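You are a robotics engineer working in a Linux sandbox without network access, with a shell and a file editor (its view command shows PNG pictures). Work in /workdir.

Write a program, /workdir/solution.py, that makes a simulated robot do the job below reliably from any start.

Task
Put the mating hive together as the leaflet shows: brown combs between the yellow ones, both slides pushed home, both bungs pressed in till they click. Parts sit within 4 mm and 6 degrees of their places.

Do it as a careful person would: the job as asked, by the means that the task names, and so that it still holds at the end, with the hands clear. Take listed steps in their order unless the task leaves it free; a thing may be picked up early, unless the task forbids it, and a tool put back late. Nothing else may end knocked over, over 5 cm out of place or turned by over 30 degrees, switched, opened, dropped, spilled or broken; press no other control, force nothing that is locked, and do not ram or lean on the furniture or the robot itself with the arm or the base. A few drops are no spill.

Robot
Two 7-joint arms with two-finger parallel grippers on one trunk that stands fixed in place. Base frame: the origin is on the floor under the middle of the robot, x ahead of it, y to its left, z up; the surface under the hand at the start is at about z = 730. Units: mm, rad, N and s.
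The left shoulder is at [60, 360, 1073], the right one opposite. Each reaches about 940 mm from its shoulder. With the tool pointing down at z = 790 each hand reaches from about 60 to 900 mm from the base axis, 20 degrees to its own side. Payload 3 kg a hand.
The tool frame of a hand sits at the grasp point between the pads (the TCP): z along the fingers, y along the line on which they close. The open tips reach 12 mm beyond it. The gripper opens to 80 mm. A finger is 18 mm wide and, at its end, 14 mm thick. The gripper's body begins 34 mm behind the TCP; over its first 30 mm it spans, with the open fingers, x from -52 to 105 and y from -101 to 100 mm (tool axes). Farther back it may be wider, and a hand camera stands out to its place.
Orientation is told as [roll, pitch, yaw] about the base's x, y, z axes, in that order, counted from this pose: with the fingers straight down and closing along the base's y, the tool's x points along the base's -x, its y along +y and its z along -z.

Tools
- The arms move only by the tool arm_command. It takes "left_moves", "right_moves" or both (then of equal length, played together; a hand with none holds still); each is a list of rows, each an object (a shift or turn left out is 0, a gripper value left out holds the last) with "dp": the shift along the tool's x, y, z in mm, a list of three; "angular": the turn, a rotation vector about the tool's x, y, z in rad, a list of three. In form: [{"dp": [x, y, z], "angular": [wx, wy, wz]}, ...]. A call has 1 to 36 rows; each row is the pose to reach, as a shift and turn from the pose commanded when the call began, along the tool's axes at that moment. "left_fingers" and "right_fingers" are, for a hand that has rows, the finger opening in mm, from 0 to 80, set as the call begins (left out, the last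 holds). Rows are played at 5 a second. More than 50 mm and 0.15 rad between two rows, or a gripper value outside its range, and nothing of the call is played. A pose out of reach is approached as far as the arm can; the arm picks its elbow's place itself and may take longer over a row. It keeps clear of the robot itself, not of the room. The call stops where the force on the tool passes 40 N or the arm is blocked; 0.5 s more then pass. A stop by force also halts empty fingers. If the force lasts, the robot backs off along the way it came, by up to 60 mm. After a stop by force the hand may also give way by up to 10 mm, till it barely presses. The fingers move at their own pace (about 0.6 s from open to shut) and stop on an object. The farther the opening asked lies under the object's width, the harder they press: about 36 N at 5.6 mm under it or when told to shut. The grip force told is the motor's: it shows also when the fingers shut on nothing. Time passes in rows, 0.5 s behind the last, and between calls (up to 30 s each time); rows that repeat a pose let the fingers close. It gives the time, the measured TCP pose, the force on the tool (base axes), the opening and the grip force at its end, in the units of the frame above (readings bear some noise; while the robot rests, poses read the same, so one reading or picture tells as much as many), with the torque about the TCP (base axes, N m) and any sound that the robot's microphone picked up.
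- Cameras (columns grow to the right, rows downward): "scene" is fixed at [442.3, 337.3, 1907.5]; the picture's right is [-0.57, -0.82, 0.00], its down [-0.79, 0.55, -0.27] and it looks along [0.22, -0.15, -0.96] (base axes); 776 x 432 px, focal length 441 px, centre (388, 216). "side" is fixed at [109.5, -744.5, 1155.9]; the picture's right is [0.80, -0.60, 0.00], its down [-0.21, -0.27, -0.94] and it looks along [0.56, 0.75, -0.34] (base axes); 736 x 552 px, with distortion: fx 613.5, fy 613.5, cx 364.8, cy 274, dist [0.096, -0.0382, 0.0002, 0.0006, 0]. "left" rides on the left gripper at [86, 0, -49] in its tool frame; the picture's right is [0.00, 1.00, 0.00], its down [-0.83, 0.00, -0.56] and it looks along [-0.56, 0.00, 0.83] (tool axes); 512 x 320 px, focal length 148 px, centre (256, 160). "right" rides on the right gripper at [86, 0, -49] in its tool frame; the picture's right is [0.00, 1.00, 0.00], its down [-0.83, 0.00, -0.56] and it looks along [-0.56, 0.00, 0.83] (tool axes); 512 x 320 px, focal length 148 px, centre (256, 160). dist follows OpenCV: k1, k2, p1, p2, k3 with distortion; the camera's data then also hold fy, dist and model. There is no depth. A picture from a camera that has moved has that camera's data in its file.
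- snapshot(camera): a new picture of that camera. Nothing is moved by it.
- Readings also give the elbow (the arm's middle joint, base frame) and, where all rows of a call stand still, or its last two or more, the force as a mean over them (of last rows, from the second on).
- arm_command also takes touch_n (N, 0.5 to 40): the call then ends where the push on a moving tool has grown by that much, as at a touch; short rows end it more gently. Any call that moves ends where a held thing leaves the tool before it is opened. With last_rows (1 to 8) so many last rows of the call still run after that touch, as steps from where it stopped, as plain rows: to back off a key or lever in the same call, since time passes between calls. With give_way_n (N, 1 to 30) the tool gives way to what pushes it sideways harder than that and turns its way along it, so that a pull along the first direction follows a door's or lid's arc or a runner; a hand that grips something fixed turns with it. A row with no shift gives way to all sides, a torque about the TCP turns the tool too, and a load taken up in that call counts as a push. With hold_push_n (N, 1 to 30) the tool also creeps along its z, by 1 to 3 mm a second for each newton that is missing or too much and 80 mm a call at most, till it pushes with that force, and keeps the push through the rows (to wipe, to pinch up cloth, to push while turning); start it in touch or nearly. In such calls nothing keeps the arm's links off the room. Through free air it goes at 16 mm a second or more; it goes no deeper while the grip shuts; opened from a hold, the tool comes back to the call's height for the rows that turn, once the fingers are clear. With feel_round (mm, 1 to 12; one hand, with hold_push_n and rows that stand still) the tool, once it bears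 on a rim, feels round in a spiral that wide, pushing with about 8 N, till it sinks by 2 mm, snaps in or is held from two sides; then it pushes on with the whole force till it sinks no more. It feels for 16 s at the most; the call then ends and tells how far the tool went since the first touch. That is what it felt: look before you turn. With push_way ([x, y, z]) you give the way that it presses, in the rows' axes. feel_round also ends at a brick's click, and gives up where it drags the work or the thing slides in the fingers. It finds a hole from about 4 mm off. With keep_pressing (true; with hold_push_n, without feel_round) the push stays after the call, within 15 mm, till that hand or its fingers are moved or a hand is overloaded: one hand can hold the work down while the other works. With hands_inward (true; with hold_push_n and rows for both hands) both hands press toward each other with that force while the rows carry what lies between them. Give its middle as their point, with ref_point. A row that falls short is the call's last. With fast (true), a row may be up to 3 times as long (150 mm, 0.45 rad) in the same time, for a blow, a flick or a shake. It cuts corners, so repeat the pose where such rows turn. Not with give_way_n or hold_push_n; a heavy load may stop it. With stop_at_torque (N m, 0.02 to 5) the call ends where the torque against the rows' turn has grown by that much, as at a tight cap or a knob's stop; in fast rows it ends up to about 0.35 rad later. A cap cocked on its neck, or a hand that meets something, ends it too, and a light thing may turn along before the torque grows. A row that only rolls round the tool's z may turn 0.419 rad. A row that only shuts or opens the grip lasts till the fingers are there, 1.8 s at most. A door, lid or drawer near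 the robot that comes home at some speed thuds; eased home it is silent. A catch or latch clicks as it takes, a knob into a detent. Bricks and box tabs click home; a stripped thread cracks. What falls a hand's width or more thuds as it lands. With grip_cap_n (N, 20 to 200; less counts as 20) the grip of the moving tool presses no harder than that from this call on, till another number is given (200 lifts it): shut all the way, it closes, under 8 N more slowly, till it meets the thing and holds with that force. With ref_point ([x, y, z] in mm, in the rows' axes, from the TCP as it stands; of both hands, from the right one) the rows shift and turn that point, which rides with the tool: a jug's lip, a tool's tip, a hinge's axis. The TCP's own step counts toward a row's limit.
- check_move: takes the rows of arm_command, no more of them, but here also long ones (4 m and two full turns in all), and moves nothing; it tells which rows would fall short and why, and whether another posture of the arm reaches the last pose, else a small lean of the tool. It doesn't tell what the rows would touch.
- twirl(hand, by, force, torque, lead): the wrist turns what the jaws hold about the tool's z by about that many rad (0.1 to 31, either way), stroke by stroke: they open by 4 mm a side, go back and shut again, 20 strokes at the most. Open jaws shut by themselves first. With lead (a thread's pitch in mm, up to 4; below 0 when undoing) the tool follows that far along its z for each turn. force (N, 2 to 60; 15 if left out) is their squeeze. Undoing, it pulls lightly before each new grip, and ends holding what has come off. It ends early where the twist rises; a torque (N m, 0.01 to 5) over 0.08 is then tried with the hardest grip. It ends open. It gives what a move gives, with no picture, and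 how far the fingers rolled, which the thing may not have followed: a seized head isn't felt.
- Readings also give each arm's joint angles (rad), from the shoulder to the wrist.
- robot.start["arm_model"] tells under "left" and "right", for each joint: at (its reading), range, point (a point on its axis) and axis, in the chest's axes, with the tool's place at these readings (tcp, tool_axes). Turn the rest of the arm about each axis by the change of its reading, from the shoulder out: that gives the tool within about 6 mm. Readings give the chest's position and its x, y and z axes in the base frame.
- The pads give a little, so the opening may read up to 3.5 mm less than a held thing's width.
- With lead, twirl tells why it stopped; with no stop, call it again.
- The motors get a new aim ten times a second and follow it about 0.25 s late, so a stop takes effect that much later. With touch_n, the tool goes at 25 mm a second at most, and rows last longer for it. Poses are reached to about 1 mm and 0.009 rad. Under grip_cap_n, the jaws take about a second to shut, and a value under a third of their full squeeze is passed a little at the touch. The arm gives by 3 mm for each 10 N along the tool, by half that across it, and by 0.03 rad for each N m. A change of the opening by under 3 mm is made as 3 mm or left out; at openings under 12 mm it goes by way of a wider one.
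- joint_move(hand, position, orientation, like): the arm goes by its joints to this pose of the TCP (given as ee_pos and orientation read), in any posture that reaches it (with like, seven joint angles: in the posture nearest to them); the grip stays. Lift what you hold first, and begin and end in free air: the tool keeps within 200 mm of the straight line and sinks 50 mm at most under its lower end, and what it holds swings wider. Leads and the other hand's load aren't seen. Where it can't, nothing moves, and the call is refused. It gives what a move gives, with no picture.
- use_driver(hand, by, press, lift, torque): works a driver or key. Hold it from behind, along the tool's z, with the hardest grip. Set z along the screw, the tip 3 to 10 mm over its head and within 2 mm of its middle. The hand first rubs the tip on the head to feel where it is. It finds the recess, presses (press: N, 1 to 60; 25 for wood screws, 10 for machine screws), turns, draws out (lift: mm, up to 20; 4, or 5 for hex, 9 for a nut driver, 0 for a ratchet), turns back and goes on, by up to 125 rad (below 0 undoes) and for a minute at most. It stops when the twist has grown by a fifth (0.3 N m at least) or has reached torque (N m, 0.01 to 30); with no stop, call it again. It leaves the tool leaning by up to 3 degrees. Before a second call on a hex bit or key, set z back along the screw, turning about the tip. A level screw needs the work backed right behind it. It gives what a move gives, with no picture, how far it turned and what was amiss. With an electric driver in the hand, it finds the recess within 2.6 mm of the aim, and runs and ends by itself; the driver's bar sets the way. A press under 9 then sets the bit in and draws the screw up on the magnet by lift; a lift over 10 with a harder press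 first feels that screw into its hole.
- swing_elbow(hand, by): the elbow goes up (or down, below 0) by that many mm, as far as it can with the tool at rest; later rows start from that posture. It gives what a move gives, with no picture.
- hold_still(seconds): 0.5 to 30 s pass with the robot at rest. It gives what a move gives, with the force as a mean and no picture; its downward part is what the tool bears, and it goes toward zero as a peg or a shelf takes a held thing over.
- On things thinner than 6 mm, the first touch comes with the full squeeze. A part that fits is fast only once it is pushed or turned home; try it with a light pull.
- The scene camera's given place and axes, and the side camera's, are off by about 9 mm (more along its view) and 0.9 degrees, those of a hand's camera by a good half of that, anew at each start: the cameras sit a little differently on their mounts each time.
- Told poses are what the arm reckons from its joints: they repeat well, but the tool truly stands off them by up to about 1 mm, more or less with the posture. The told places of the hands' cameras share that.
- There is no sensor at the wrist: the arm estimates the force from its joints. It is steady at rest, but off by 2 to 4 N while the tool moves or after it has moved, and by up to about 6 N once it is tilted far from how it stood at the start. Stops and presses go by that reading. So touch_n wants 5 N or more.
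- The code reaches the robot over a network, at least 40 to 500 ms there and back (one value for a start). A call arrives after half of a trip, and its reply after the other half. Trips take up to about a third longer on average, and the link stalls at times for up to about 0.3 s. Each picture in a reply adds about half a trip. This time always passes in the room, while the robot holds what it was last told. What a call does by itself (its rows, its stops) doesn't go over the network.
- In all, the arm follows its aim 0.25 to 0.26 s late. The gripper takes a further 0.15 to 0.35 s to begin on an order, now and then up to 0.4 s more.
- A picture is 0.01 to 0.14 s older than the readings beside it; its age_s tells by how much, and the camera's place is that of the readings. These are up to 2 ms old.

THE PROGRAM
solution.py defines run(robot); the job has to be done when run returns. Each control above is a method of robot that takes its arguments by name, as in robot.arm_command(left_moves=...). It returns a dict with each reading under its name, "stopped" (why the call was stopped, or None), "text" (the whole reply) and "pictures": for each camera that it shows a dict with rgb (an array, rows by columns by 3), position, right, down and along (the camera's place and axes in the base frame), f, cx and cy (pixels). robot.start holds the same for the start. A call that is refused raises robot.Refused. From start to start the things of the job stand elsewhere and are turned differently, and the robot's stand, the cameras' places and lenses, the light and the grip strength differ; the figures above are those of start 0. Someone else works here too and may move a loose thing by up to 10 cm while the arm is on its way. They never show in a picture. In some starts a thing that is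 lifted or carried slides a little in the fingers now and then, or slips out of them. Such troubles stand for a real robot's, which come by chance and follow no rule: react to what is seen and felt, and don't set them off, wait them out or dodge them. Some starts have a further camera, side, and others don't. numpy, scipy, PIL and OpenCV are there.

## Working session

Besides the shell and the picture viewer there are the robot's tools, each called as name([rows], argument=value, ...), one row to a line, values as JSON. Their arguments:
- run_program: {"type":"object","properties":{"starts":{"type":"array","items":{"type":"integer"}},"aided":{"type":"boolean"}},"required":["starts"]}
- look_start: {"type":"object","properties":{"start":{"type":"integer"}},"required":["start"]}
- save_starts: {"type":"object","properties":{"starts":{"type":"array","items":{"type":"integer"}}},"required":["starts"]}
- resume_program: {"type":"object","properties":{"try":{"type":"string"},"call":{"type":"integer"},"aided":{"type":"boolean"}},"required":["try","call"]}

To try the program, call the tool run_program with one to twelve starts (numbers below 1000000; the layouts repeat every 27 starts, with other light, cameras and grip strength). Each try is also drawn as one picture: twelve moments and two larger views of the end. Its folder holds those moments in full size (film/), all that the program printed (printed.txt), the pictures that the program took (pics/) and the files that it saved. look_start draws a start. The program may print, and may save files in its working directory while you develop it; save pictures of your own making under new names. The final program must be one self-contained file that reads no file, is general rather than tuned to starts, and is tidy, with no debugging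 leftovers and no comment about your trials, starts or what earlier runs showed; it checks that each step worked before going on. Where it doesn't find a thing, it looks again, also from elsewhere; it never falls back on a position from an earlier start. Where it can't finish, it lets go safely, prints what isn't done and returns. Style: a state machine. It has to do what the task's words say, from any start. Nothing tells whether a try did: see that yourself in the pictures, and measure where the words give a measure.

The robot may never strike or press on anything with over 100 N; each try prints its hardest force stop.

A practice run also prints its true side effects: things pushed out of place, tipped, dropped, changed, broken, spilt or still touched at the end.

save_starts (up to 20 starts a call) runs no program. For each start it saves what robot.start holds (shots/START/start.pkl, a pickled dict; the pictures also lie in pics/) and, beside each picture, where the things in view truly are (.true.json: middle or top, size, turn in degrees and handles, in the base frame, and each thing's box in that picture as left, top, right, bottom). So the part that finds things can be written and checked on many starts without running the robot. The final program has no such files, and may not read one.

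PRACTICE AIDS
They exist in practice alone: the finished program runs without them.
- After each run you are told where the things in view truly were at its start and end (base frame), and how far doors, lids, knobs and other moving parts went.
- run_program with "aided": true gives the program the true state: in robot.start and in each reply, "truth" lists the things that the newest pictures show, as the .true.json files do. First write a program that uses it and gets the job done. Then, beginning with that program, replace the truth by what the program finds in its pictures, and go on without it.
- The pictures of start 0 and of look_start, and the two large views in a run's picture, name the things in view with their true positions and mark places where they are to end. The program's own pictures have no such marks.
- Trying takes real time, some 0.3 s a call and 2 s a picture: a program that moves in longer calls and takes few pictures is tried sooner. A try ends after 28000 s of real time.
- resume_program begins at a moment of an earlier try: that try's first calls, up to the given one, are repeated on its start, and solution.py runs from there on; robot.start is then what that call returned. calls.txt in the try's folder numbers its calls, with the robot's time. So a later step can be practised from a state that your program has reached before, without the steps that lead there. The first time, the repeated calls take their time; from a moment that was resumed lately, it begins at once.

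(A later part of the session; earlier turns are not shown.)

resume_program(try="051_start300", call=24, aided=true)

```text
start 300: the program ran to its end; ended at 448 s after 164 calls; force stops 0; side effects: none; picture: runs/055_start300/film.png
truly, at the start (base frame, mm): hive body middle [832.0, 29.0, 792.0], turned 86.0 degrees; floor slide middle [646.0, 17.0, 740.0], turned -84.0 degrees; entrance slide middle [623.0, -206.0, 751.0], turned 83.0 degrees; queen grid middle [597.0, -272.0, 788.0], turned -93.0 degrees; syrup feeder middle [669.0, -558.0, 779.0], turned -104.0 degrees; foundation frame middle [637.0, 258.0, 794.0], turned -89.0 degrees; comb frame middle [636.0, 378.0, 794.0], turned -89.0 degrees; comb frame middle [637.0, 298.0, 794.0], turned -89.0 degrees; comb frame middle [638.0, 218.0, 794.0], turned -89.0 degrees; foundation frame middle [636.0, 338.0, 794.0], turned -89.0 degrees; crown board middle [818.0, 366.0, 743.0], turned -91.0 degrees; hive roof middle [893.0, -363.0, 775.0], turned 115.0 degrees; cork bung middle [624.0, -335.0, 741.0], turned 63.0 degrees; cork bung middle [556.0, -365.0, 741.0], turned -7.0 degrees; slotted block middle [599.0, -245.0, 743.0], turned -93.0 degrees; frame rack middle [637.0, 298.0, 783.0], turned -89.0 degrees
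truly, at the end (base frame, mm): hive body middle [732.0, 7.0, 792.0], turned -90.0 degrees; floor slide middle [708.0, -12.0, 748.0], turned -90.0 degrees; entrance slide middle [732.0, 139.0, 785.0], turned -90.0 degrees; queen grid middle [733.0, -71.0, 800.0], turned -90.0 degrees; syrup feeder middle [669.0, -558.0, 779.0], turned -104.0 degrees; foundation frame middle [637.0, 258.0, 794.0], turned -89.0 degrees; comb frame middle [636.0, 378.0, 794.0], turned -89.0 degrees; comb frame middle [637.0, 298.0, 794.0], turned -89.0 degrees; comb frame middle [638.0, 218.0, 794.0], turned -89.0 degrees; foundation frame middle [636.0, 338.0, 794.0], turned -89.0 degrees; crown board middle [818.0, 366.0, 743.0], turned -91.0 degrees; hive roof middle [893.0, -363.0, 775.0], turned 115.0 degrees; cork bung middle [624.0, -335.0, 741.0], turned 63.0 degrees; cork bung middle [556.0, -365.0, 741.0], turned -7.0 degrees; slotted block middle [599.0, -245.0, 743.0], turned -93.0 degrees; frame rack middle [637.0, 298.0, 783.0], turned -89.0 degrees
```

```bash
cd /workdir && grep -A18 "plan body" runs/055_start300/log.txt | grep -E "plan body|DRAG|d\[.*[0-9]{2}\.[0-9].*deg|: " | grep -v fingers | cut -c1-170 | head -40; dev/sm 055; grep -A8 DRAG runs/055_start300/log.txt | grep "see .*body" | cut -c1-140
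```

```text
   plan body left (832.2 47.4 730.0 y86.6 l0.0) -> (893.7 48.1 730.0 y175.0 l0.0) grip [129. -32. 117.]  tilt 28
     #30 75s l 15r {'touch_n': 9} [873.1, 173.8, 848.6] F[0.7, -1.5, 1.1] op36.2  
DRAG [floor slide] #31 77s cpu3
   plan body left (893.0 47.4 730.0 y174.8 l0.0) -> (860.0 8.1 730.0 y-105.0 l0.0) grip [129. -32. 117.]  tilt 28
     #44 107s l 15r {'touch_n': 9} [767.2, 89.8, 846.4] F[-0.6, 0.3, 0.6] op36.0  
DRAG [floor slide] #45 109s cpu6
   plan body right (862.1 7.7 730.1 y-105.2 l0.0) -> (820.0 -10.0 730.0 y-90.0 l0.0) grip [129.  32. 117.]  tilt 28
     #92 246s r 15r {'touch_n': 9} [859.3, -126.8, 846.7] F[-0.7, -0.4, -0.1] op36.0  
DRAG [entrance slide] #93 248s cpu63
   plan body left (821.0 -11.4 730.1 y-90.4 l0.0) -> (730.0 -10.0 730.0 y-90.0 l0.0) grip [-129.   32.  117.]  tilt 28
     #156 383s l 15r {'touch_n': 9} [853.9, 119.0, 846.3] F[-0.3, -0.7, 0.8] op37.1  
DRAG [queen grid] #157 385s cpu71
== 055_start300 PLAN#188 446s
   see v[37, 38] body m0.76 w0.69 n890 g1.4 d[-0.6  0.7  0. ] 0.1deg err[-0.4  0.8  0.5] yaw174/175 tilt0
   see v[50, 51] body m0.60 w0.53 n884 g1.0 d[-0.7 -0.3 -0. ] 0.3deg err[ 0.9 -0.3  0.5] yaw-105/-105 tilt0
   see v[98, 99] body m0.72 w0.65 n853 g1.1 d[ 1.  -0.6  0.1] 0.1deg err[-1.1  0.2  0.6] yaw-90/-90 tilt0
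   see v[162, 163] body m0.70 w0.68 n897 g1.3 d[3.  1.3 0. ] 0.1deg err[ 0.1 -0.3  0.5] yaw-89/-90 tilt0
```

```bash
cd /workdir && cp -r src src_bak_10; (dev/tm body "range(27)" 4 > /tmp/all_tm.txt 2>&1 &) ; ./mk2 "dict(calls=1500, sb=12, clock=3200)"
```

```text
(no output)
```

run_program(starts=[306,307,308,309,310,311,312,313,314,315,316,317], aided=true)

```text
start 306: the program ran to its end; ended at 486 s after 191 calls; force stops 0; side effects: none; picture: runs/056_start306/film.png
truly, at the start (base frame, mm): hive body middle [797.0, -114.0, 792.0], turned -91.0 degrees; floor slide middle [620.0, -109.0, 740.0], turned -87.0 degrees; entrance slide middle [643.0, -290.0, 772.0], turned -96.0 degrees; queen grid middle [637.0, -354.0, 788.0], turned -96.0 degrees; syrup feeder middle [597.0, -441.0, 779.0], turned -104.0 degrees; foundation frame middle [631.0, 213.0, 794.0], turned -79.0 degrees; comb frame middle [608.0, 331.0, 794.0], turned -79.0 degrees; comb frame middle [624.0, 252.0, 794.0], turned -79.0 degrees; comb frame middle [639.0, 174.0, 794.0], turned -79.0 degrees; foundation frame middle [616.0, 291.0, 794.0], turned -79.0 degrees; crown board middle [800.0, 263.0, 743.0], turned -89.0 degrees; hive roof middle [905.0, -436.0, 775.0], turned -90.0 degrees; cork bung middle [599.0, -559.0, 741.0], turned -66.0 degrees; cork bung middle [758.0, -546.0, 741.0], turned -24.0 degrees; slotted block middle [640.0, -327.0, 743.0], turned -96.0 degrees; frame rack middle [624.0, 252.0, 783.0], turned -79.0 degrees
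truly, at the end (base frame, mm): hive body middle [730.0, -53.0, 792.0], turned -90.0 degrees; floor slide middle [708.0, -71.0, 748.0], turned -90.0 degrees; entrance slide middle [731.0, 80.0, 785.0], turned -90.0 degrees; queen grid middle [731.0, -131.0, 800.0], turned -90.0 degrees; syrup feeder middle [742.0, -574.0, 764.0], turned 78.0 degrees; foundation frame middle [631.0, 213.0, 794.0], turned -79.0 degrees; comb frame middle [608.0, 331.0, 794.0], turned -79.0 degrees; comb frame middle [624.0, 252.0, 794.0], turned -79.0 degrees; comb frame middle [639.0, 174.0, 794.0], turned -79.0 degrees; foundation frame middle [616.0, 291.0, 794.0], turned -79.0 degrees; crown board middle [800.0, 263.0, 743.0], turned -89.0 degrees; hive roof middle [905.0, -436.0, 775.0], turned -90.0 degrees; cork bung middle [599.0, -559.0, 741.0], turned -66.0 degrees; cork bung middle [786.0, -510.0, 743.0], turned -83.0 degrees; frame rack middle [624.0, 252.0, 783.0], turned -79.0 degrees; slotted block middle [640.0, -324.0, 743.0], turned -97.0 degrees

start 307: the program ran to its end; ended at 919 s after 462 calls; force stops 0; side effects: none; picture: runs/056_start307/film.png
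truly, at the start (base frame, mm): hive body middle [902.0, 12.0, 792.0], turned 168.0 degrees; floor slide middle [625.0, 98.0, 740.0], turned -85.0 degrees; entrance slide middle [637.0, -65.0, 772.0], turned -103.0 degrees; queen grid middle [623.0, -128.0, 788.0], turned -103.0 degrees; syrup feeder middle [580.0, -228.0, 779.0], turned -89.0 degrees; foundation frame middle [631.0, 314.0, 794.0], turned -94.0 degrees; comb frame middle [639.0, 434.0, 794.0], turned -94.0 degrees; comb frame middle [634.0, 354.0, 794.0], turned -94.0 degrees; comb frame middle [628.0, 275.0, 794.0], turned -94.0 degrees; foundation frame middle [636.0, 394.0, 794.0], turned -94.0 degrees; crown board middle [834.0, 383.0, 743.0], turned 92.0 degrees; hive roof middle [901.0, -316.0, 775.0], turned -24.0 degrees; cork bung middle [592.0, -314.0, 741.0], turned 9.0 degrees; cork bung middle [655.0, -310.0, 741.0], turned 36.0 degrees; frame rack middle [634.0, 354.0, 783.0], turned -94.0 degrees; slotted block middle [629.0, -102.0, 743.0], turned -103.0 degrees
truly, at the end (base frame, mm): hive body middle [790.0, 15.0, 792.0], turned -85.0 degrees; floor slide middle [769.0, -4.0, 748.0], turned -85.0 degrees; entrance slide middle [779.0, 147.0, 785.0], turned -85.0 degrees; queen grid middle [796.0, -62.0, 800.0], turned -85.0 degrees; syrup feeder middle [800.0, -100.0, 797.0], turned -86.0 degrees; foundation frame middle [783.0, 99.0, 805.0], turned -85.0 degrees; comb frame middle [789.0, 31.0, 805.0], turned 95.0 degrees; comb frame middle [786.0, 65.0, 805.0], turned 95.0 degrees; comb frame middle [792.0, -4.0, 805.0], turned 95.0 degrees; foundation frame middle [793.0, -40.0, 805.0], turned 95.0 degrees; crown board middle [791.0, -3.0, 868.0], turned 95.0 degrees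; hive roof middle [791.0, -3.0, 886.0], turned 95.0 degrees; cork bung middle [784.0, 76.0, 866.0], turned 103.0 degrees; cork bung middle [797.0, -83.0, 866.0], turned 41.0 degrees; frame rack middle [634.0, 354.0, 783.0], turned -94.0 degrees

start 308: the program ran to its end; ended at 838 s after 466 calls; force stops 1, the hardest at 40 N; side effects: none; picture: runs/056_start308/film.png
truly, at the start (base frame, mm): hive body middle [849.0, 59.0, 792.0], turned -79.0 degrees; floor slide middle [649.0, 51.0, 740.0], turned -92.0 degrees; entrance slide middle [652.0, -80.0, 745.0], turned 88.0 degrees; queen grid middle [661.0, -215.0, 788.0], turned -91.0 degrees; syrup feeder middle [653.0, -299.0, 779.0], turned -82.0 degrees; foundation frame middle [612.0, 288.0, 794.0], turned -101.0 degrees; comb frame middle [634.0, 406.0, 794.0], turned -101.0 degrees; comb frame middle [619.0, 327.0, 794.0], turned -101.0 degrees; comb frame middle [605.0, 248.0, 794.0], turned -101.0 degrees; foundation frame middle [627.0, 366.0, 794.0], turned -101.0 degrees; crown board middle [815.0, 386.0, 743.0], turned -98.0 degrees; hive roof middle [930.0, -300.0, 775.0], turned -169.0 degrees; cork bung middle [628.0, -428.0, 741.0], turned 15.0 degrees; cork bung middle [715.0, -369.0, 741.0], turned -21.0 degrees; slotted block middle [662.0, -188.0, 743.0], turned -91.0 degrees; frame rack middle [619.0, 327.0, 783.0], turned -101.0 degrees
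truly, at the end (base frame, mm): hive body middle [731.0, 37.0, 792.0], turned -90.0 degrees; floor slide middle [709.0, 19.0, 748.0], turned -90.0 degrees; entrance slide middle [731.0, 169.0, 785.0], turned -90.0 degrees; queen grid middle [731.0, -41.0, 800.0], turned -90.0 degrees; syrup feeder middle [731.0, -79.0, 797.0], turned -90.0 degrees; foundation frame middle [731.0, 122.0, 805.0], turned -90.0 degrees; comb frame middle [732.0, 53.0, 805.0], turned -90.0 degrees; comb frame middle [730.0, 87.0, 805.0], turned -90.0 degrees; comb frame middle [730.0, 17.0, 805.0], turned -90.0 degrees; foundation frame middle [731.0, -18.0, 805.0], turned -90.0 degrees; crown board middle [731.0, 19.0, 868.0], turned -90.0 degrees; hive roof middle [731.0, 19.0, 886.0], turned -90.0 degrees; cork bung middle [732.0, -61.0, 866.0], turned 46.0 degrees; frame rack middle [619.0, 327.0, 783.0], turned -101.0 degrees; slotted block middle [662.0, -188.0, 743.0], turned -91.0 degrees

start 309: the program ran to its end; ended at 907 s after 473 calls; force stops 1, the hardest at 40 N; side effects: none; picture: runs/056_start309/film.png
truly, at the start (base frame, mm): hive body middle [828.0, -85.0, 792.0], turned -93.0 degrees; floor slide middle [629.0, -34.0, 740.0], turned -78.0 degrees; entrance slide middle [680.0, -240.0, 735.0], turned 112.0 degrees; queen grid middle [636.0, -349.0, 788.0], turned -102.0 degrees; syrup feeder middle [583.0, -424.0, 779.0], turned -86.0 degrees; foundation frame middle [621.0, 216.0, 794.0], turned -93.0 degrees; comb frame middle [629.0, 335.0, 794.0], turned -93.0 degrees; comb frame middle [624.0, 255.0, 794.0], turned -93.0 degrees; comb frame middle [619.0, 176.0, 794.0], turned -93.0 degrees; foundation frame middle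 [626.0, 295.0, 794.0], turned -93.0 degrees; crown board middle [820.0, 255.0, 743.0], turned -84.0 degrees; hive roof middle [864.0, -445.0, 775.0], turned -70.0 degrees; cork bung middle [587.0, -500.0, 741.0], turned 10.0 degrees; cork bung middle [673.0, -496.0, 741.0], turned -39.0 degrees; frame rack middle [624.0, 255.0, 783.0], turned -93.0 degrees; slotted block middle [641.0, -323.0, 743.0], turned -102.0 degrees
truly, at the end (base frame, mm): hive body middle [710.0, -35.0, 792.0], turned -85.0 degrees; floor slide middle [690.0, -56.0, 748.0], turned -85.0 degrees; entrance slide middle [698.0, 96.0, 785.0], turned -85.0 degrees; queen grid middle [717.0, -112.0, 800.0], turned -85.0 degrees; syrup feeder middle [721.0, -150.0, 797.0], turned -85.0 degrees; foundation frame middle [701.0, 49.0, 805.0], turned -84.0 degrees; comb frame middle [708.0, -20.0, 805.0], turned -84.0 degrees; comb frame middle [705.0, 15.0, 805.0], turned -85.0 degrees; comb frame middle [711.0, -55.0, 805.0], turned -85.0 degrees; foundation frame middle [716.0, -89.0, 805.0], turned 95.0 degrees; crown board middle [712.0, -53.0, 868.0], turned -84.0 degrees; hive roof middle [712.0, -52.0, 886.0], turned -85.0 degrees; cork bung middle [705.0, 27.0, 867.0], turned -3.0 degrees; frame rack middle [624.0, 255.0, 783.0], turned -93.0 degrees; slotted block middle [641.0, -323.0, 743.0], turned -102.0 degrees

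start 310: the program ran to its end; ended at 775 s after 394 calls; force stops 0; side effects: none; picture: runs/056_start310/film.png
truly, at the start (base frame, mm): hive body middle [831.0, 77.0, 792.0], turned -94.0 degrees; floor slide middle [623.0, 78.0, 740.0], turned -95.0 degrees; entrance slide middle [650.0, -102.0, 772.0], turned -83.0 degrees; queen grid middle [658.0, -166.0, 788.0], turned -83.0 degrees; syrup feeder middle [624.0, -265.0, 779.0], turned -67.0 degrees; foundation frame middle [635.0, 351.0, 794.0], turned -98.0 degrees; comb frame middle [652.0, 470.0, 794.0], turned -98.0 degrees; comb frame middle [641.0, 390.0, 794.0], turned -98.0 degrees; comb frame middle [629.0, 311.0, 794.0], turned -98.0 degrees; foundation frame middle [646.0, 430.0, 794.0], turned -98.0 degrees; crown board middle [839.0, 405.0, 743.0], turned -95.0 degrees; hive roof middle [905.0, -295.0, 775.0], turned -81.0 degrees; cork bung middle [619.0, -432.0, 741.0], turned -111.0 degrees; cork bung middle [688.0, -375.0, 741.0], turned -39.0 degrees; slotted block middle [655.0, -139.0, 743.0], turned -83.0 degrees; frame rack middle [641.0, 390.0, 783.0], turned -98.0 degrees
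truly, at the end (base frame, mm): hive body middle [730.0, 87.0, 792.0], turned -90.0 degrees; floor slide middle [708.0, 69.0, 748.0], turned -90.0 degrees; entrance slide middle [729.0, 219.0, 785.0], turned -90.0 degrees; queen grid middle [731.0, 9.0, 800.0], turned -90.0 degrees; syrup feeder middle [731.0, -28.0, 797.0], turned -90.0 degrees; foundation frame middle [730.0, 172.0, 805.0], turned -90.0 degrees; comb frame middle [729.0, 102.0, 805.0], turned -89.0 degrees; comb frame middle [729.0, 137.0, 805.0], turned -90.0 degrees; comb frame middle [729.0, 67.0, 805.0], turned -89.0 degrees; foundation frame middle [733.0, 35.0, 809.0], turned -86.0 degrees; crown board middle [730.0, 68.0, 870.0], turned -89.0 degrees; hive roof middle [730.0, 69.0, 888.0], turned -90.0 degrees; cork bung middle [729.0, 147.0, 868.0], turned -20.0 degrees; cork bung middle [731.0, -12.0, 868.0], turned -8.0 degrees; frame rack middle [641.0, 390.0, 783.0], turned -98.0 degrees; slotted block middle [655.0, -140.0, 743.0], turned -83.0 degrees

start 311: the program ran to its end; ended at 976 s after 475 calls; force stops 0; side effects: none; picture: runs/056_start311/film.png
truly, at the start (base frame, mm): hive body middle [830.0, 91.0, 792.0], turned -104.0 degrees; floor slide middle [620.0, 101.0, 740.0], turned -94.0 degrees; entrance slide middle [618.0, -94.0, 735.0], turned 55.0 degrees; queen grid middle [651.0, -226.0, 788.0], turned -87.0 degrees; syrup feeder middle [707.0, -458.0, 779.0], turned -39.0 degrees; foundation frame middle [606.0, 349.0, 794.0], turned -88.0 degrees; comb frame middle [602.0, 469.0, 794.0], turned -88.0 degrees; comb frame middle [605.0, 389.0, 794.0], turned -88.0 degrees; comb frame middle [608.0, 309.0, 794.0], turned -88.0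 degrees; foundation frame middle [603.0, 429.0, 794.0], turned -88.0 degrees; crown board middle [804.0, 439.0, 743.0], turned -108.0 degrees; hive roof middle [951.0, -239.0, 775.0], turned -24.0 degrees; cork bung middle [585.0, -357.0, 741.0], turned 7.0 degrees; cork bung middle [719.0, -347.0, 741.0], turned -144.0 degrees; slotted block middle [650.0, -200.0, 743.0], turned -87.0 degrees; frame rack middle [605.0, 389.0, 783.0], turned -88.0 degrees
truly, at the end (base frame, mm): hive body middle [731.0, 27.0, 792.0], turned -90.0 degrees; floor slide middle [709.0, 9.0, 748.0], turned -90.0 degrees; entrance slide middle [732.0, 159.0, 785.0], turned -90.0 degrees; queen grid middle [731.0, -51.0, 800.0], turned -90.0 degrees; syrup feeder middle [731.0, -88.0, 797.0], turned -90.0 degrees; foundation frame middle [731.0, 112.0, 805.0], turned -90.0 degrees; comb frame middle [730.0, 43.0, 805.0], turned -90.0 degrees; comb frame middle [730.0, 77.0, 805.0], turned -90.0 degrees; comb frame middle [731.0, 8.0, 805.0], turned -90.0 degrees; foundation frame middle [731.0, -28.0, 805.0], turned -90.0 degrees; crown board middle [731.0, 6.0, 868.0], turned -89.0 degrees; hive roof middle [732.0, 7.0, 886.0], turned 90.0 degrees; cork bung middle [730.0, 86.0, 867.0], turned 127.0 degrees; cork bung middle [731.0, -74.0, 867.0], turned -113.0 degrees; frame rack middle [605.0, 390.0, 783.0], turned -88.0 degrees; slotted block middle [650.0, -200.0, 743.0], turned -87.0 degrees

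start 312: the program ran to its end; ended at 886 s after 418 calls; force stops 0; side effects: none; picture: runs/056_start312/film.png
truly, at the start (base frame, mm): hive body middle [809.0, -40.0, 792.0], turned -95.0 degrees; floor slide middle [626.0, -19.0, 740.0], turned -87.0 degrees; entrance slide middle [652.0, -211.0, 772.0], turned -120.0 degrees; queen grid middle [619.0, -266.0, 788.0], turned -120.0 degrees; syrup feeder middle [642.0, -533.0, 779.0], turned 90.0 degrees; foundation frame middle [651.0, 196.0, 794.0], turned -90.0 degrees; comb frame middle [652.0, 316.0, 794.0], turned -90.0 degrees; comb frame middle [652.0, 236.0, 794.0], turned -90.0 degrees; comb frame middle [651.0, 156.0, 794.0], turned -90.0 degrees; foundation frame middle [652.0, 276.0, 794.0], turned -90.0 degrees; crown board middle [815.0, 286.0, 743.0], turned -90.0 degrees; hive roof middle [843.0, -392.0, 775.0], turned -88.0 degrees; cork bung middle [553.0, -461.0, 741.0], turned 26.0 degrees; cork bung middle [620.0, -449.0, 741.0], turned -37.0 degrees; slotted block middle [633.0, -243.0, 743.0], turned -120.0 degrees; frame rack middle [652.0, 236.0, 783.0], turned -90.0 degrees
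truly, at the end (base frame, mm): hive body middle [751.0, -42.0, 792.0], turned -90.0 degrees; floor slide middle [730.0, -60.0, 748.0], turned -90.0 degrees; entrance slide middle [752.0, 91.0, 785.0], turned -90.0 degrees; queen grid middle [752.0, -121.0, 800.0], turned -90.0 degrees; syrup feeder middle [752.0, -158.0, 797.0], turned 90.0 degrees; foundation frame middle [750.0, 44.0, 805.0], turned -90.0 degrees; comb frame middle [751.0, -27.0, 805.0], turned -90.0 degrees; comb frame middle [752.0, 8.0, 805.0], turned -90.0 degrees; comb frame middle [752.0, -62.0, 805.0], turned -90.0 degrees; foundation frame middle [751.0, -97.0, 805.0], turned 90.0 degrees; crown board middle [752.0, -59.0, 868.0], turned -90.0 degrees; hive roof middle [751.0, -60.0, 886.0], turned -90.0 degrees; cork bung middle [752.0, -139.0, 866.0], turned 64.0 degrees; cork bung middle [752.0, 21.0, 866.0], turned -38.0 degrees; frame rack middle [652.0, 236.0, 783.0], turned -90.0 degrees; slotted block middle [634.0, -242.0, 743.0], turned -121.0 degrees

start 313: the program ran to its end; ended at 817 s after 407 calls; force stops 0; side effects: none; picture: runs/056_start313/film.png
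truly, at the start (base frame, mm): hive body middle [808.0, 29.0, 792.0], turned -89.0 degrees; floor slide middle [611.0, 1.0, 740.0], turned -92.0 degrees; entrance slide middle [661.0, -168.0, 772.0], turned -107.0 degrees; queen grid middle [642.0, -229.0, 788.0], turned -107.0 degrees; syrup feeder middle [587.0, -341.0, 779.0], turned -92.0 degrees; foundation frame middle [612.0, 228.0, 794.0], turned -90.0 degrees; comb frame middle [612.0, 348.0, 794.0], turned -90.0 degrees; comb frame middle [612.0, 268.0, 794.0], turned -90.0 degrees; comb frame middle [613.0, 188.0, 794.0], turned -90.0 degrees; foundation frame middle [612.0, 308.0, 794.0], turned -90.0 degrees; crown board middle [809.0, 401.0, 743.0], turned 101.0 degrees; hive roof middle [916.0, -346.0, 775.0], turned 130.0 degrees; cork bung middle [680.0, -320.0, 741.0], turned -20.0 degrees; cork bung middle [697.0, -401.0, 741.0], turned -124.0 degrees; frame rack middle [612.0, 268.0, 783.0], turned -90.0 degrees; slotted block middle [650.0, -204.0, 743.0], turned -107.0 degrees
truly, at the end (base frame, mm): hive body middle [743.0, 7.0, 792.0], turned -94.0 degrees; floor slide middle [721.0, -9.0, 748.0], turned -94.0 degrees; entrance slide middle [754.0, 139.0, 785.0], turned -94.0 degrees; queen grid middle [738.0, -70.0, 800.0], turned -94.0 degrees; syrup feeder middle [735.0, -107.0, 797.0], turned -95.0 degrees; foundation frame middle [749.0, 92.0, 805.0], turned -94.0 degrees; comb frame middle [744.0, 23.0, 805.0], turned -94.0 degrees; comb frame middle [746.0, 58.0, 805.0], turned -94.0 degrees; comb frame middle [742.0, -13.0, 805.0], turned -94.0 degrees; foundation frame middle [739.0, -47.0, 805.0], turned 86.0 degrees; crown board middle [744.0, -11.0, 868.0], turned 86.0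 degrees; hive roof middle [916.0, -346.0, 775.0], turned 130.0 degrees; cork bung middle [749.0, 69.0, 866.0], turned 66.0 degrees; cork bung middle [782.0, -199.0, 741.0], turned -117.0 degrees; frame rack middle [612.0, 268.0, 783.0], turned -90.0 degrees; slotted block middle [649.0, -205.0, 743.0], turned -107.0 degrees

start 314: the program ran to its end; ended at 972 s after 490 calls; force stops 1, the hardest at 40 N; side effects: none; picture: runs/056_start314/film.png
truly, at the start (base frame, mm): hive body middle [856.0, -7.0, 792.0], turned 92.0 degrees; floor slide middle [630.0, 0.0, 740.0], turned -90.0 degrees; entrance slide middle [741.0, -200.0, 735.0], turned -124.0 degrees; queen grid middle [609.0, -252.0, 788.0], turned -90.0 degrees; syrup feeder middle [623.0, -313.0, 779.0], turned -92.0 degrees; foundation frame middle [618.0, 199.0, 794.0], turned -91.0 degrees; comb frame middle [620.0, 319.0, 794.0], turned -91.0 degrees; comb frame middle [618.0, 239.0, 794.0], turned -91.0 degrees; comb frame middle [617.0, 159.0, 794.0], turned -91.0 degrees; foundation frame middle [619.0, 279.0, 794.0], turned -91.0 degrees; crown board middle [838.0, 395.0, 743.0], turned -96.0 degrees; hive roof middle [955.0, -298.0, 775.0], turned 4.0 degrees; cork bung middle [654.0, -479.0, 741.0], turned 10.0 degrees; cork bung middle [733.0, -331.0, 741.0], turned 34.0 degrees; frame rack middle [618.0, 239.0, 783.0], turned -91.0 degrees; slotted block middle [609.0, -226.0, 743.0], turned -90.0 degrees
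truly, at the end (base frame, mm): hive body middle [742.0, -14.0, 792.0], turned -95.0 degrees; floor slide middle [719.0, -30.0, 748.0], turned -95.0 degrees; entrance slide middle [753.0, 118.0, 785.0], turned -95.0 degrees; queen grid middle [736.0, -91.0, 800.0], turned -95.0 degrees; syrup feeder middle [733.0, -129.0, 797.0], turned -95.0 degrees; foundation frame middle [750.0, 71.0, 805.0], turned -94.0 degrees; comb frame middle [743.0, 2.0, 805.0], turned -94.0 degrees; comb frame middle [747.0, 36.0, 805.0], turned -94.0 degrees; comb frame middle [740.0, -33.0, 805.0], turned -95.0 degrees; foundation frame middle [737.0, -68.0, 805.0], turned -95.0 degrees; crown board middle [742.0, -30.0, 868.0], turned -94.0 degrees; hive roof middle [741.0, -31.0, 886.0], turned 85.0 degrees; cork bung middle [748.0, 50.0, 866.0], turned 60.0 degrees; frame rack middle [618.0, 242.0, 783.0], turned -91.0 degrees; slotted block middle [609.0, -226.0, 743.0], turned -90.0 degrees

start 315: the program ran to its end; ended at 862 s after 401 calls; force stops 0; side effects: none; picture: runs/056_start315/film.png
truly, at the start (base frame, mm): hive body middle [813.0, 20.0, 792.0], turned -91.0 degrees; floor slide middle [612.0, 26.0, 740.0], turned -90.0 degrees; entrance slide middle [632.0, -141.0, 743.0], turned -88.0 degrees; queen grid middle [682.0, -262.0, 788.0], turned -81.0 degrees; syrup feeder middle [601.0, -336.0, 779.0], turned -96.0 degrees; foundation frame middle [626.0, 299.0, 794.0], turned -87.0 degrees; comb frame middle [619.0, 419.0, 794.0], turned -87.0 degrees; comb frame middle [624.0, 339.0, 794.0], turned -87.0 degrees; comb frame middle [628.0, 259.0, 794.0], turned -87.0 degrees; foundation frame middle [621.0, 379.0, 794.0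], turned -87.0 degrees; crown board middle [819.0, 379.0, 743.0], turned -86.0 degrees; hive roof middle [943.0, -355.0, 775.0], turned 22.0 degrees; cork bung middle [597.0, -419.0, 741.0], turned 163.0 degrees; cork bung middle [686.0, -447.0, 741.0], turned -12.0 degrees; frame rack middle [624.0, 339.0, 783.0], turned -87.0 degrees; slotted block middle [678.0, -236.0, 743.0], turned -81.0 degrees
truly, at the end (base frame, mm): hive body middle [730.0, 6.0, 792.0], turned -90.0 degrees; floor slide middle [709.0, -13.0, 748.0], turned -90.0 degrees; entrance slide middle [730.0, 138.0, 785.0], turned -90.0 degrees; queen grid middle [730.0, -73.0, 800.0], turned -90.0 degrees; syrup feeder middle [731.0, -109.0, 797.0], turned -90.0 degrees; foundation frame middle [730.0, 90.0, 805.0], turned -90.0 degrees; comb frame middle [729.0, 20.0, 805.0], turned -90.0 degrees; comb frame middle [729.0, 55.0, 805.0], turned -90.0 degrees; comb frame middle [731.0, -15.0, 805.0], turned -90.0 degrees; foundation frame middle [731.0, -49.0, 805.0], turned 90.0 degrees; crown board middle [731.0, -12.0, 868.0], turned -90.0 degrees; hive roof middle [730.0, -12.0, 886.0], turned 90.0 degrees; frame rack middle [624.0, 339.0, 783.0], turned -87.0 degrees; slotted block middle [678.0, -236.0, 743.0], turned -81.0 degrees

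start 316: the program ran to its end; ended at 880 s after 408 calls; force stops 0; side effects: none; picture: runs/056_start316/film.png
truly, at the start (base frame, mm): hive body middle [818.0, 22.0, 792.0], turned -89.0 degrees; floor slide middle [618.0, 12.0, 740.0], turned -75.0 degrees; entrance slide middle [650.0, -161.0, 772.0], turned -87.0 degrees; queen grid middle [653.0, -225.0, 788.0], turned -87.0 degrees; syrup feeder middle [694.0, -345.0, 779.0], turned -98.0 degrees; foundation frame middle [634.0, 255.0, 794.0], turned -78.0 degrees; comb frame middle [610.0, 373.0, 794.0], turned -78.0 degrees; comb frame middle [626.0, 295.0, 794.0], turned -78.0 degrees; comb frame middle [642.0, 216.0, 794.0], turned -78.0 degrees; foundation frame middle [618.0, 334.0, 794.0], turned -78.0 degrees; crown board middle [834.0, 363.0, 743.0], turned -79.0 degrees; hive roof middle [949.0, -300.0, 775.0], turned -23.0 degrees; cork bung middle [590.0, -317.0, 741.0], turned -6.0 degrees; cork bung middle [725.0, -470.0, 741.0], turned 7.0 degrees; frame rack middle [626.0, 295.0, 783.0], turned -78.0 degrees; slotted block middle [652.0, -199.0, 743.0], turned -87.0 degrees
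truly, at the end (base frame, mm): hive body middle [731.0, 27.0, 792.0], turned -90.0 degrees; floor slide middle [709.0, 10.0, 748.0], turned -90.0 degrees; entrance slide middle [731.0, 160.0, 785.0], turned -90.0 degrees; queen grid middle [731.0, -51.0, 800.0], turned -90.0 degrees; syrup feeder middle [731.0, -88.0, 797.0], turned -90.0 degrees; foundation frame middle [731.0, 113.0, 805.0], turned -90.0 degrees; comb frame middle [731.0, 42.0, 805.0], turned -90.0 degrees; comb frame middle [731.0, 77.0, 805.0], turned -90.0 degrees; comb frame middle [732.0, 7.0, 805.0], turned -90.0 degrees; foundation frame middle [730.0, -28.0, 805.0], turned -90.0 degrees; crown board middle [730.0, 10.0, 868.0], turned -90.0 degrees; hive roof middle [731.0, 10.0, 886.0], turned 90.0 degrees; cork bung middle [731.0, -70.0, 866.0], turned 24.0 degrees; cork bung middle [730.0, 90.0, 867.0], turned 98.0 degrees; frame rack middle [626.0, 295.0, 783.0], turned -78.0 degrees; slotted block middle [652.0, -198.0, 743.0], turned -87.0 degrees

start 317: the program ran to its end; ended at 1139 s after 525 calls; force stops 1, the hardest at 41 N; side effects: none; picture: runs/056_start317/film.png
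truly, at the start (base frame, mm): hive body middle [835.0, 6.0, 792.0], turned -74.0 degrees; floor slide middle [616.0, 13.0, 740.0], turned -91.0 degrees; entrance slide middle [727.0, -204.0, 772.0], turned -103.0 degrees; queen grid middle [712.0, -267.0, 788.0], turned -103.0 degrees; syrup feeder middle [645.0, -458.0, 779.0], turned 144.0 degrees; foundation frame middle [603.0, 270.0, 794.0], turned -97.0 degrees; comb frame middle [618.0, 389.0, 794.0], turned -97.0 degrees; comb frame middle [608.0, 309.0, 794.0], turned -97.0 degrees; comb frame middle [598.0, 230.0, 794.0], turned -97.0 degrees; foundation frame middle [613.0, 349.0, 794.0], turned -97.0 degrees; crown board middle [793.0, 378.0, 743.0], turned -90.0 degrees; hive roof middle [947.0, -361.0, 775.0], turned 73.0 degrees; cork bung middle [569.0, -357.0, 741.0], turned 161.0 degrees; cork bung middle [757.0, -394.0, 741.0], turned 28.0 degrees; frame rack middle [608.0, 309.0, 783.0], turned -97.0 degrees; slotted block middle [718.0, -241.0, 743.0], turned -103.0 degrees
truly, at the end (base frame, mm): hive body middle [730.0, 8.0, 792.0], turned -90.0 degrees; floor slide middle [709.0, -10.0, 748.0], turned -90.0 degrees; entrance slide middle [731.0, 140.0, 785.0], turned -90.0 degrees; queen grid middle [731.0, -71.0, 800.0], turned -90.0 degrees; syrup feeder middle [730.0, -107.0, 797.0], turned 90.0 degrees; foundation frame middle [730.0, 93.0, 805.0], turned -90.0 degrees; comb frame middle [730.0, 24.0, 805.0], turned -90.0 degrees; comb frame middle [729.0, 58.0, 805.0], turned -90.0 degrees; comb frame middle [730.0, -12.0, 805.0], turned -90.0 degrees; foundation frame middle [731.0, -47.0, 805.0], turned 90.0 degrees; crown board middle [731.0, -11.0, 868.0], turned -90.0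 degrees; hive roof middle [730.0, -10.0, 886.0], turned 90.0 degrees; cork bung middle [731.0, 69.0, 866.0], turned 131.0 degrees; frame rack middle [608.0, 309.0, 783.0], turned -97.0 degrees; slotted block middle [719.0, -239.0, 743.0], turned -103.0 degrees
```

```bash
cd /workdir && ls && wc -l src/*.py && dev/sm 056; cat /tmp/all_tm.txt | tail -20; tail -30 /tmp/tm_body.txt
```

```text
__pycache__
clean_038.py
dev
mk
mk2
pics
runs
shots
solution.py
src
src_bak_0
src_bak_1
src_bak_10
src_bak_2
src_bak_3
src_bak_4
src_bak_5
src_bak_6
src_bak_7
src_bak_8
src_bak_9
start0
tools
v
   206 src/a_geom.py
   100 src/b_model.py
   217 src/c_fit.py
   274 src/d_find.py
   164 src/d_hunt.py
   189 src/e_arm.py
   692 src/f_plan.py
   173 src/g_bench.py
   483 src/h_job.py
     4 src/z_run.py
  2502 total
== 056_start306 FINISH#191 456s
   CARRY#143 feeder: the held thing left the tool
   fallen v[150, 152, 154, 156] feeder (694.2 -568.8 760.4 y-107.5 l87.4) m0.71 w0.65 p0.97 err[ 1.1 -0.5 -1.3] y
   fallen v[159, 161, 163, 165] feeder (694.0 -568.7 760.8 y-108.0 l87.3) m0.72 w0.68 p1.27 err[ 0.8 -0.3 -0.9] y
   found feeder (694.0 -568.7 760.8 y-108.0 l87.3) m0.72 w0.68 err[ 0.8 -0.3 -0.9] yaw-108/78 tilt89
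   PLAN#165 feeder: no way to do it++
   Not done: feeder
   Not done: brown comb 2
   Not done: brown comb 1
   Not done: brown comb 3
   Not done: yellow frame by the grid
   Not done: yellow frame by the entrance
   Not done: crown board
   Not done: bung 1
   Not done: bung 2
   Not done: roof
== 056_start307 FINISH#461 913s
   CARRY#59 floor slide: the held thing left the tool
   fallen v[69, 71, 73, 75] floor (577.0 93.9 730.0 y-85.3 l0.0) m0.82 w0.79 p1.81 err[ 0.3  0.8 -0.3] yaw-85/-85
   found floor (577.0 93.9 730.0 y-85.3 l0.0) m0.82 w0.79 err[ 0.3  0.8 -0.3] yaw-85/-85 tilt0
== 056_start308 FINISH#464 831s
   CARRY#188 brown comb 2: the held thing left the tool
   fallen v[196, 198, 200, 202] comb (634.3 405.7 747.5 y-100.1 l0.4) m0.74 w0.68 p0.93 err[ 0.   0.7 -0.5] yaw-1
   found comb (634.3 405.7 747.5 y-100.1 l0.4) m0.74 w0.68 err[ 0.   0.7 -0.5] yaw-100/-101 tilt0
   CARRY#209 brown comb 2: the held thing left the tool
   fallen v[216, 218, 220, 222] comb (730.2 64.3 765.4 y-89.8 l1.2) m0.74 w0.69 p1.07 err[ 0.1  0.3 -0.6] yaw-89/
   found comb (730.2 64.3 765.4 y-89.8 l1.2) m0.74 w0.69 err[ 0.1  0.3 -0.6] yaw-89/-90 tilt2
== 056_start309 FINISH#471 900s
   CARRY#418 roof: the held thing left the tool
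   fallen v[429, 432, 434, 436] roof (868.7 -444.9 730.0 y-73.1 l0.0) m0.78 w0.75 p1.24 err[-0.3  0.1 -0.3] yaw-7
   found roof (868.7 -444.9 730.0 y-73.1 l0.0) m0.78 w0.75 err[-0.3  0.1 -0.3] yaw-73/-73 tilt0
== 056_start310 FINISH#392 768s
== 056_start311 FINISH#473 969s
   CARRY#76 entrance slide: the held thing left the tool
   fallen v[86, 88, 90, 92] gate (595.7 -5.9 731.1 y101.0 l65.9) m0.72 w0.65 p2.09 err[-0.3  0.6  1.4] yaw101/101
   found gate (595.7 -5.9 731.1 y101.0 l65.9) m0.72 w0.65 err[-0.3  0.6  1.4] yaw101/101 tilt68
== 056_start312 FINISH#417 880s
   GRIP#344 bung 2: the bung isn't where it was
   found bung (605.9 -538.4 730.0 y-0.0 l0.0) m0.72 w0.51 err[-0.1  0.6  0.2] yaw0/34 tilt0
== 056_start313 FINISH#407 787s
   CARRY#279 yellow frame by the entrance: the held thing left the tool
   fallen v[287, 289, 291, 293] foundation (749.6 92.6 758.9 y-93.9 l0.1) m0.79 w0.73 p0.85 err[ 0.5  0.6 -0.1] y
   found foundation (749.6 92.6 758.9 y-93.9 l0.1) m0.79 w0.73 err[ 0.5  0.6 -0.1] yaw-93/-94 tilt0
   CARRY#356 bung 2: the held thing left the tool
   fallen v[365, 367, 369, 371] bung (782.9 -199.9 730.0 y-0.1 l0.0) m0.69 w0.58 p0.68 err[ 0.9 -0.9  0.2] yaw0/-
   fallen v[374, 376, 378, 380] bung (782.1 -200.2 730.0 y-0.2 l0.0) m0.65 w0.53 p0.66 err[ 0.1 -1.2  0.2] yaw0/-
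   found bung (782.1 -200.2 730.0 y-0.2 l0.0) m0.65 w0.53 err[ 0.1 -1.2  0.2] yaw0/-117 tilt0
   PLAN#380 bung 2: no way to do it++
   Not done: bung 2
   Not done: roof
== 056_start314 FINISH#489 967s
== 056_start315 FINISH#400 855s
== 056_start316 FINISH#407 873s
== 056_start317 FINISH#524 1133s
   CARRY#62 entrance slide: the held thing left the tool
   fallen v[71, 73, 75, 77] gate (616.6 -71.1 731.9 y-128.8 l69.0) m0.70 w0.62 p2.04 err[0.6 0.8 0. ] yaw-128/-12
   found gate (616.6 -71.1 731.9 y-128.8 l69.0) m0.70 w0.62 err[0.6 0.8 0. ] yaw-128/-129 tilt68
   CARRY#122 entrance slide: the held thing left the tool
   fallen v[131, 133, 135, 137] gate (651.9 29.4 731.9 y-40.5 l69.0) m0.78 w0.71 p1.67 err[1.7 0.4 0. ] yaw-40/-4
   found gate (651.9 29.4 731.9 y-40.5 l69.0) m0.78 w0.71 err[1.7 0.4 0. ] yaw-40/-41 tilt68
   CARRY#203 queen grid: the held thing left the tool
   fallen v[211, 213, 215, 217] grid (726.9 -266.2 736.6 y76.9 l3.4) m0.70 w0.64 p1.27 err[1.4 0.9 0.5] yaw76/-10
   found grid (726.9 -266.2 736.6 y76.9 l3.4) m0.70 w0.64 err[1.4 0.9 0.5] yaw76/-103 tilt4
body 1 2 d(21,51) at(918,38) B[fl]l(816,20,-100) flR22~0.7 B[ga]l(820,10,-85) gaL18 B[gr]l(770,10,-80) grR10 6s
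body 1 3 d(23,58) at(920,45) B[fl]l(816,20,-100) flR22~0.7 B[ga]l(820,10,-85) gaL18 B[gr]l(770,10,-80) grR10 11s
body 3 0 d(48,15) at(880,44) B[fl]l(894,35,180) B[fl]l(899,18,-140) B[fl]r(830,-10,-90) flL22~0.9 flipr gaL-35~0.7 B[gr]r(730,-10,-90) grR2 17s
body 3 1 d(79,-45) at(911,-16) FAIL-floor 5s
body 3 2 d(57,-30) at(889,-1) B[fl]r(891,17,85) FAIL-floor 8s
body 3 3 d(55,-2) at(887,26) B[fl]l(894,29,180) B[fl]l(899,18,-140) B[fl]r(830,-10,-90) flL22~0.9 flipr gaL-35~0.7 B[gr]r(730,-10,-90) grR2 16s
body 5 0 d(63,23) at(987,-134) FAIL-floor 5s
body 5 1 d(10,87) at(934,-70) FAIL-floor 5s
body 5 2 d(32,55) at(956,-102) FAIL-floor 5s
body 5 3 d(-17,68) at(906,-89) B[fl]r(850,-88,-65) B[fl]r(820,-80,-90) flL22 flipr gaL-35~0.7 B[gr]r(750,-90,-100) grR-10 13s
body 7 0 d(7,-61) at(858,37) B[fl]l(890,30,180) B[fl]l(810,20,-100) flR22~0.5 B[ga]l(810,30,-90) gaL18 B[gr]l(770,10,-80) grR10 13s
body 7 1 d(-52,-27) at(798,71) B[fl]l(890,30,180) B[fl]l(810,20,-100) flR22~0.5 B[ga]l(810,30,-90) gaL18 B[gr]l(770,10,-80) grR10 13s
body 7 2 d(-11,-52) at(839,46) B[fl]l(890,30,180) B[fl]l(810,20,-100) flR22~0.5 B[ga]l(810,30,-90) gaL18 B[gr]l(770,10,-80) grR10 14s
body 7 3 d(47,22) at(898,121) B[fl]l(890,30,180) B[fl]l(810,20,-100) flR22~0.5 B[ga]l(810,30,-90) gaL18 B[gr]l(770,10,-80) grR10 14s
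body 9 0 d(2,56) at(799,-57) B[gr]r(730,-70,-90) grR2 4s
body 9 1 d(-40,35) at(756,-78) B[gr]r(730,-60,-90) grR2 4s
body 9 2 d(-3,63) at(793,-50) B[gr]r(730,-70,-90) grR2 5s
body 9 3 d(54,37) at(851,-76) B[gr]r(730,-70,-90) grR2 5s
body 11 0 d(74,24) at(923,83) B[fl]l(840,30,-105) flR22~0.5 B[ga]r(840,-10,-90) gaL-42~0.9 B[gr]l(730,20,-90) grR2 16s
body 11 1 d(63,-34) at(912,24) FAIL-floor 5s
body 11 2 d(-11,-48) at(837,10) B[fl]l(840,30,-105) flR22~0.5 B[ga]r(840,-10,-90) gaL-42~0.9 B[gr]l(730,20,-90) grR2 15s
body 11 3 d(6,-58) at(855,0) B[fl]l(840,30,-105) flR22~0.5 B[ga]r(840,-10,-90) gaL-42~0.9 B[gr]l(730,20,-90) grR2 15s
body 13 0 d(-52,-4) at(778,72) grL10 2s
body 13 1 d(-61,23) at(769,100) B[gr]l(740,60,-95) grR2 4s
body 13 2 d(-58,19) at(772,96) B[gr]l(740,60,-95) grR2 5s
body 13 3 d(22,-45) at(853,31) B[gr]l(730,70,-90) grR2 5s
body 15 0 d(53,4) at(862,-35) B[ga]r(800,-70,-85) flipr gaL-55 B[gr]r(750,-60,-90) grR2 88s
body 15 1 d(61,-11) at(870,-51) B[ga]r(820,-80,-90) flipr gaL-55 B[gr]r(750,-60,-85) grR2 92s
body 15 2 d(64,18) at(873,-21) B[ga]r(800,-70,-85) flipr gaL-55 B[gr]r(750,-60,-85) grR2 88s
body 15 3 d(78,7) at(887,-32) B[ga]r(800,-70,-85) flipr gaL-55 B[gr]r(750,-60,-85) grR2 85s
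```

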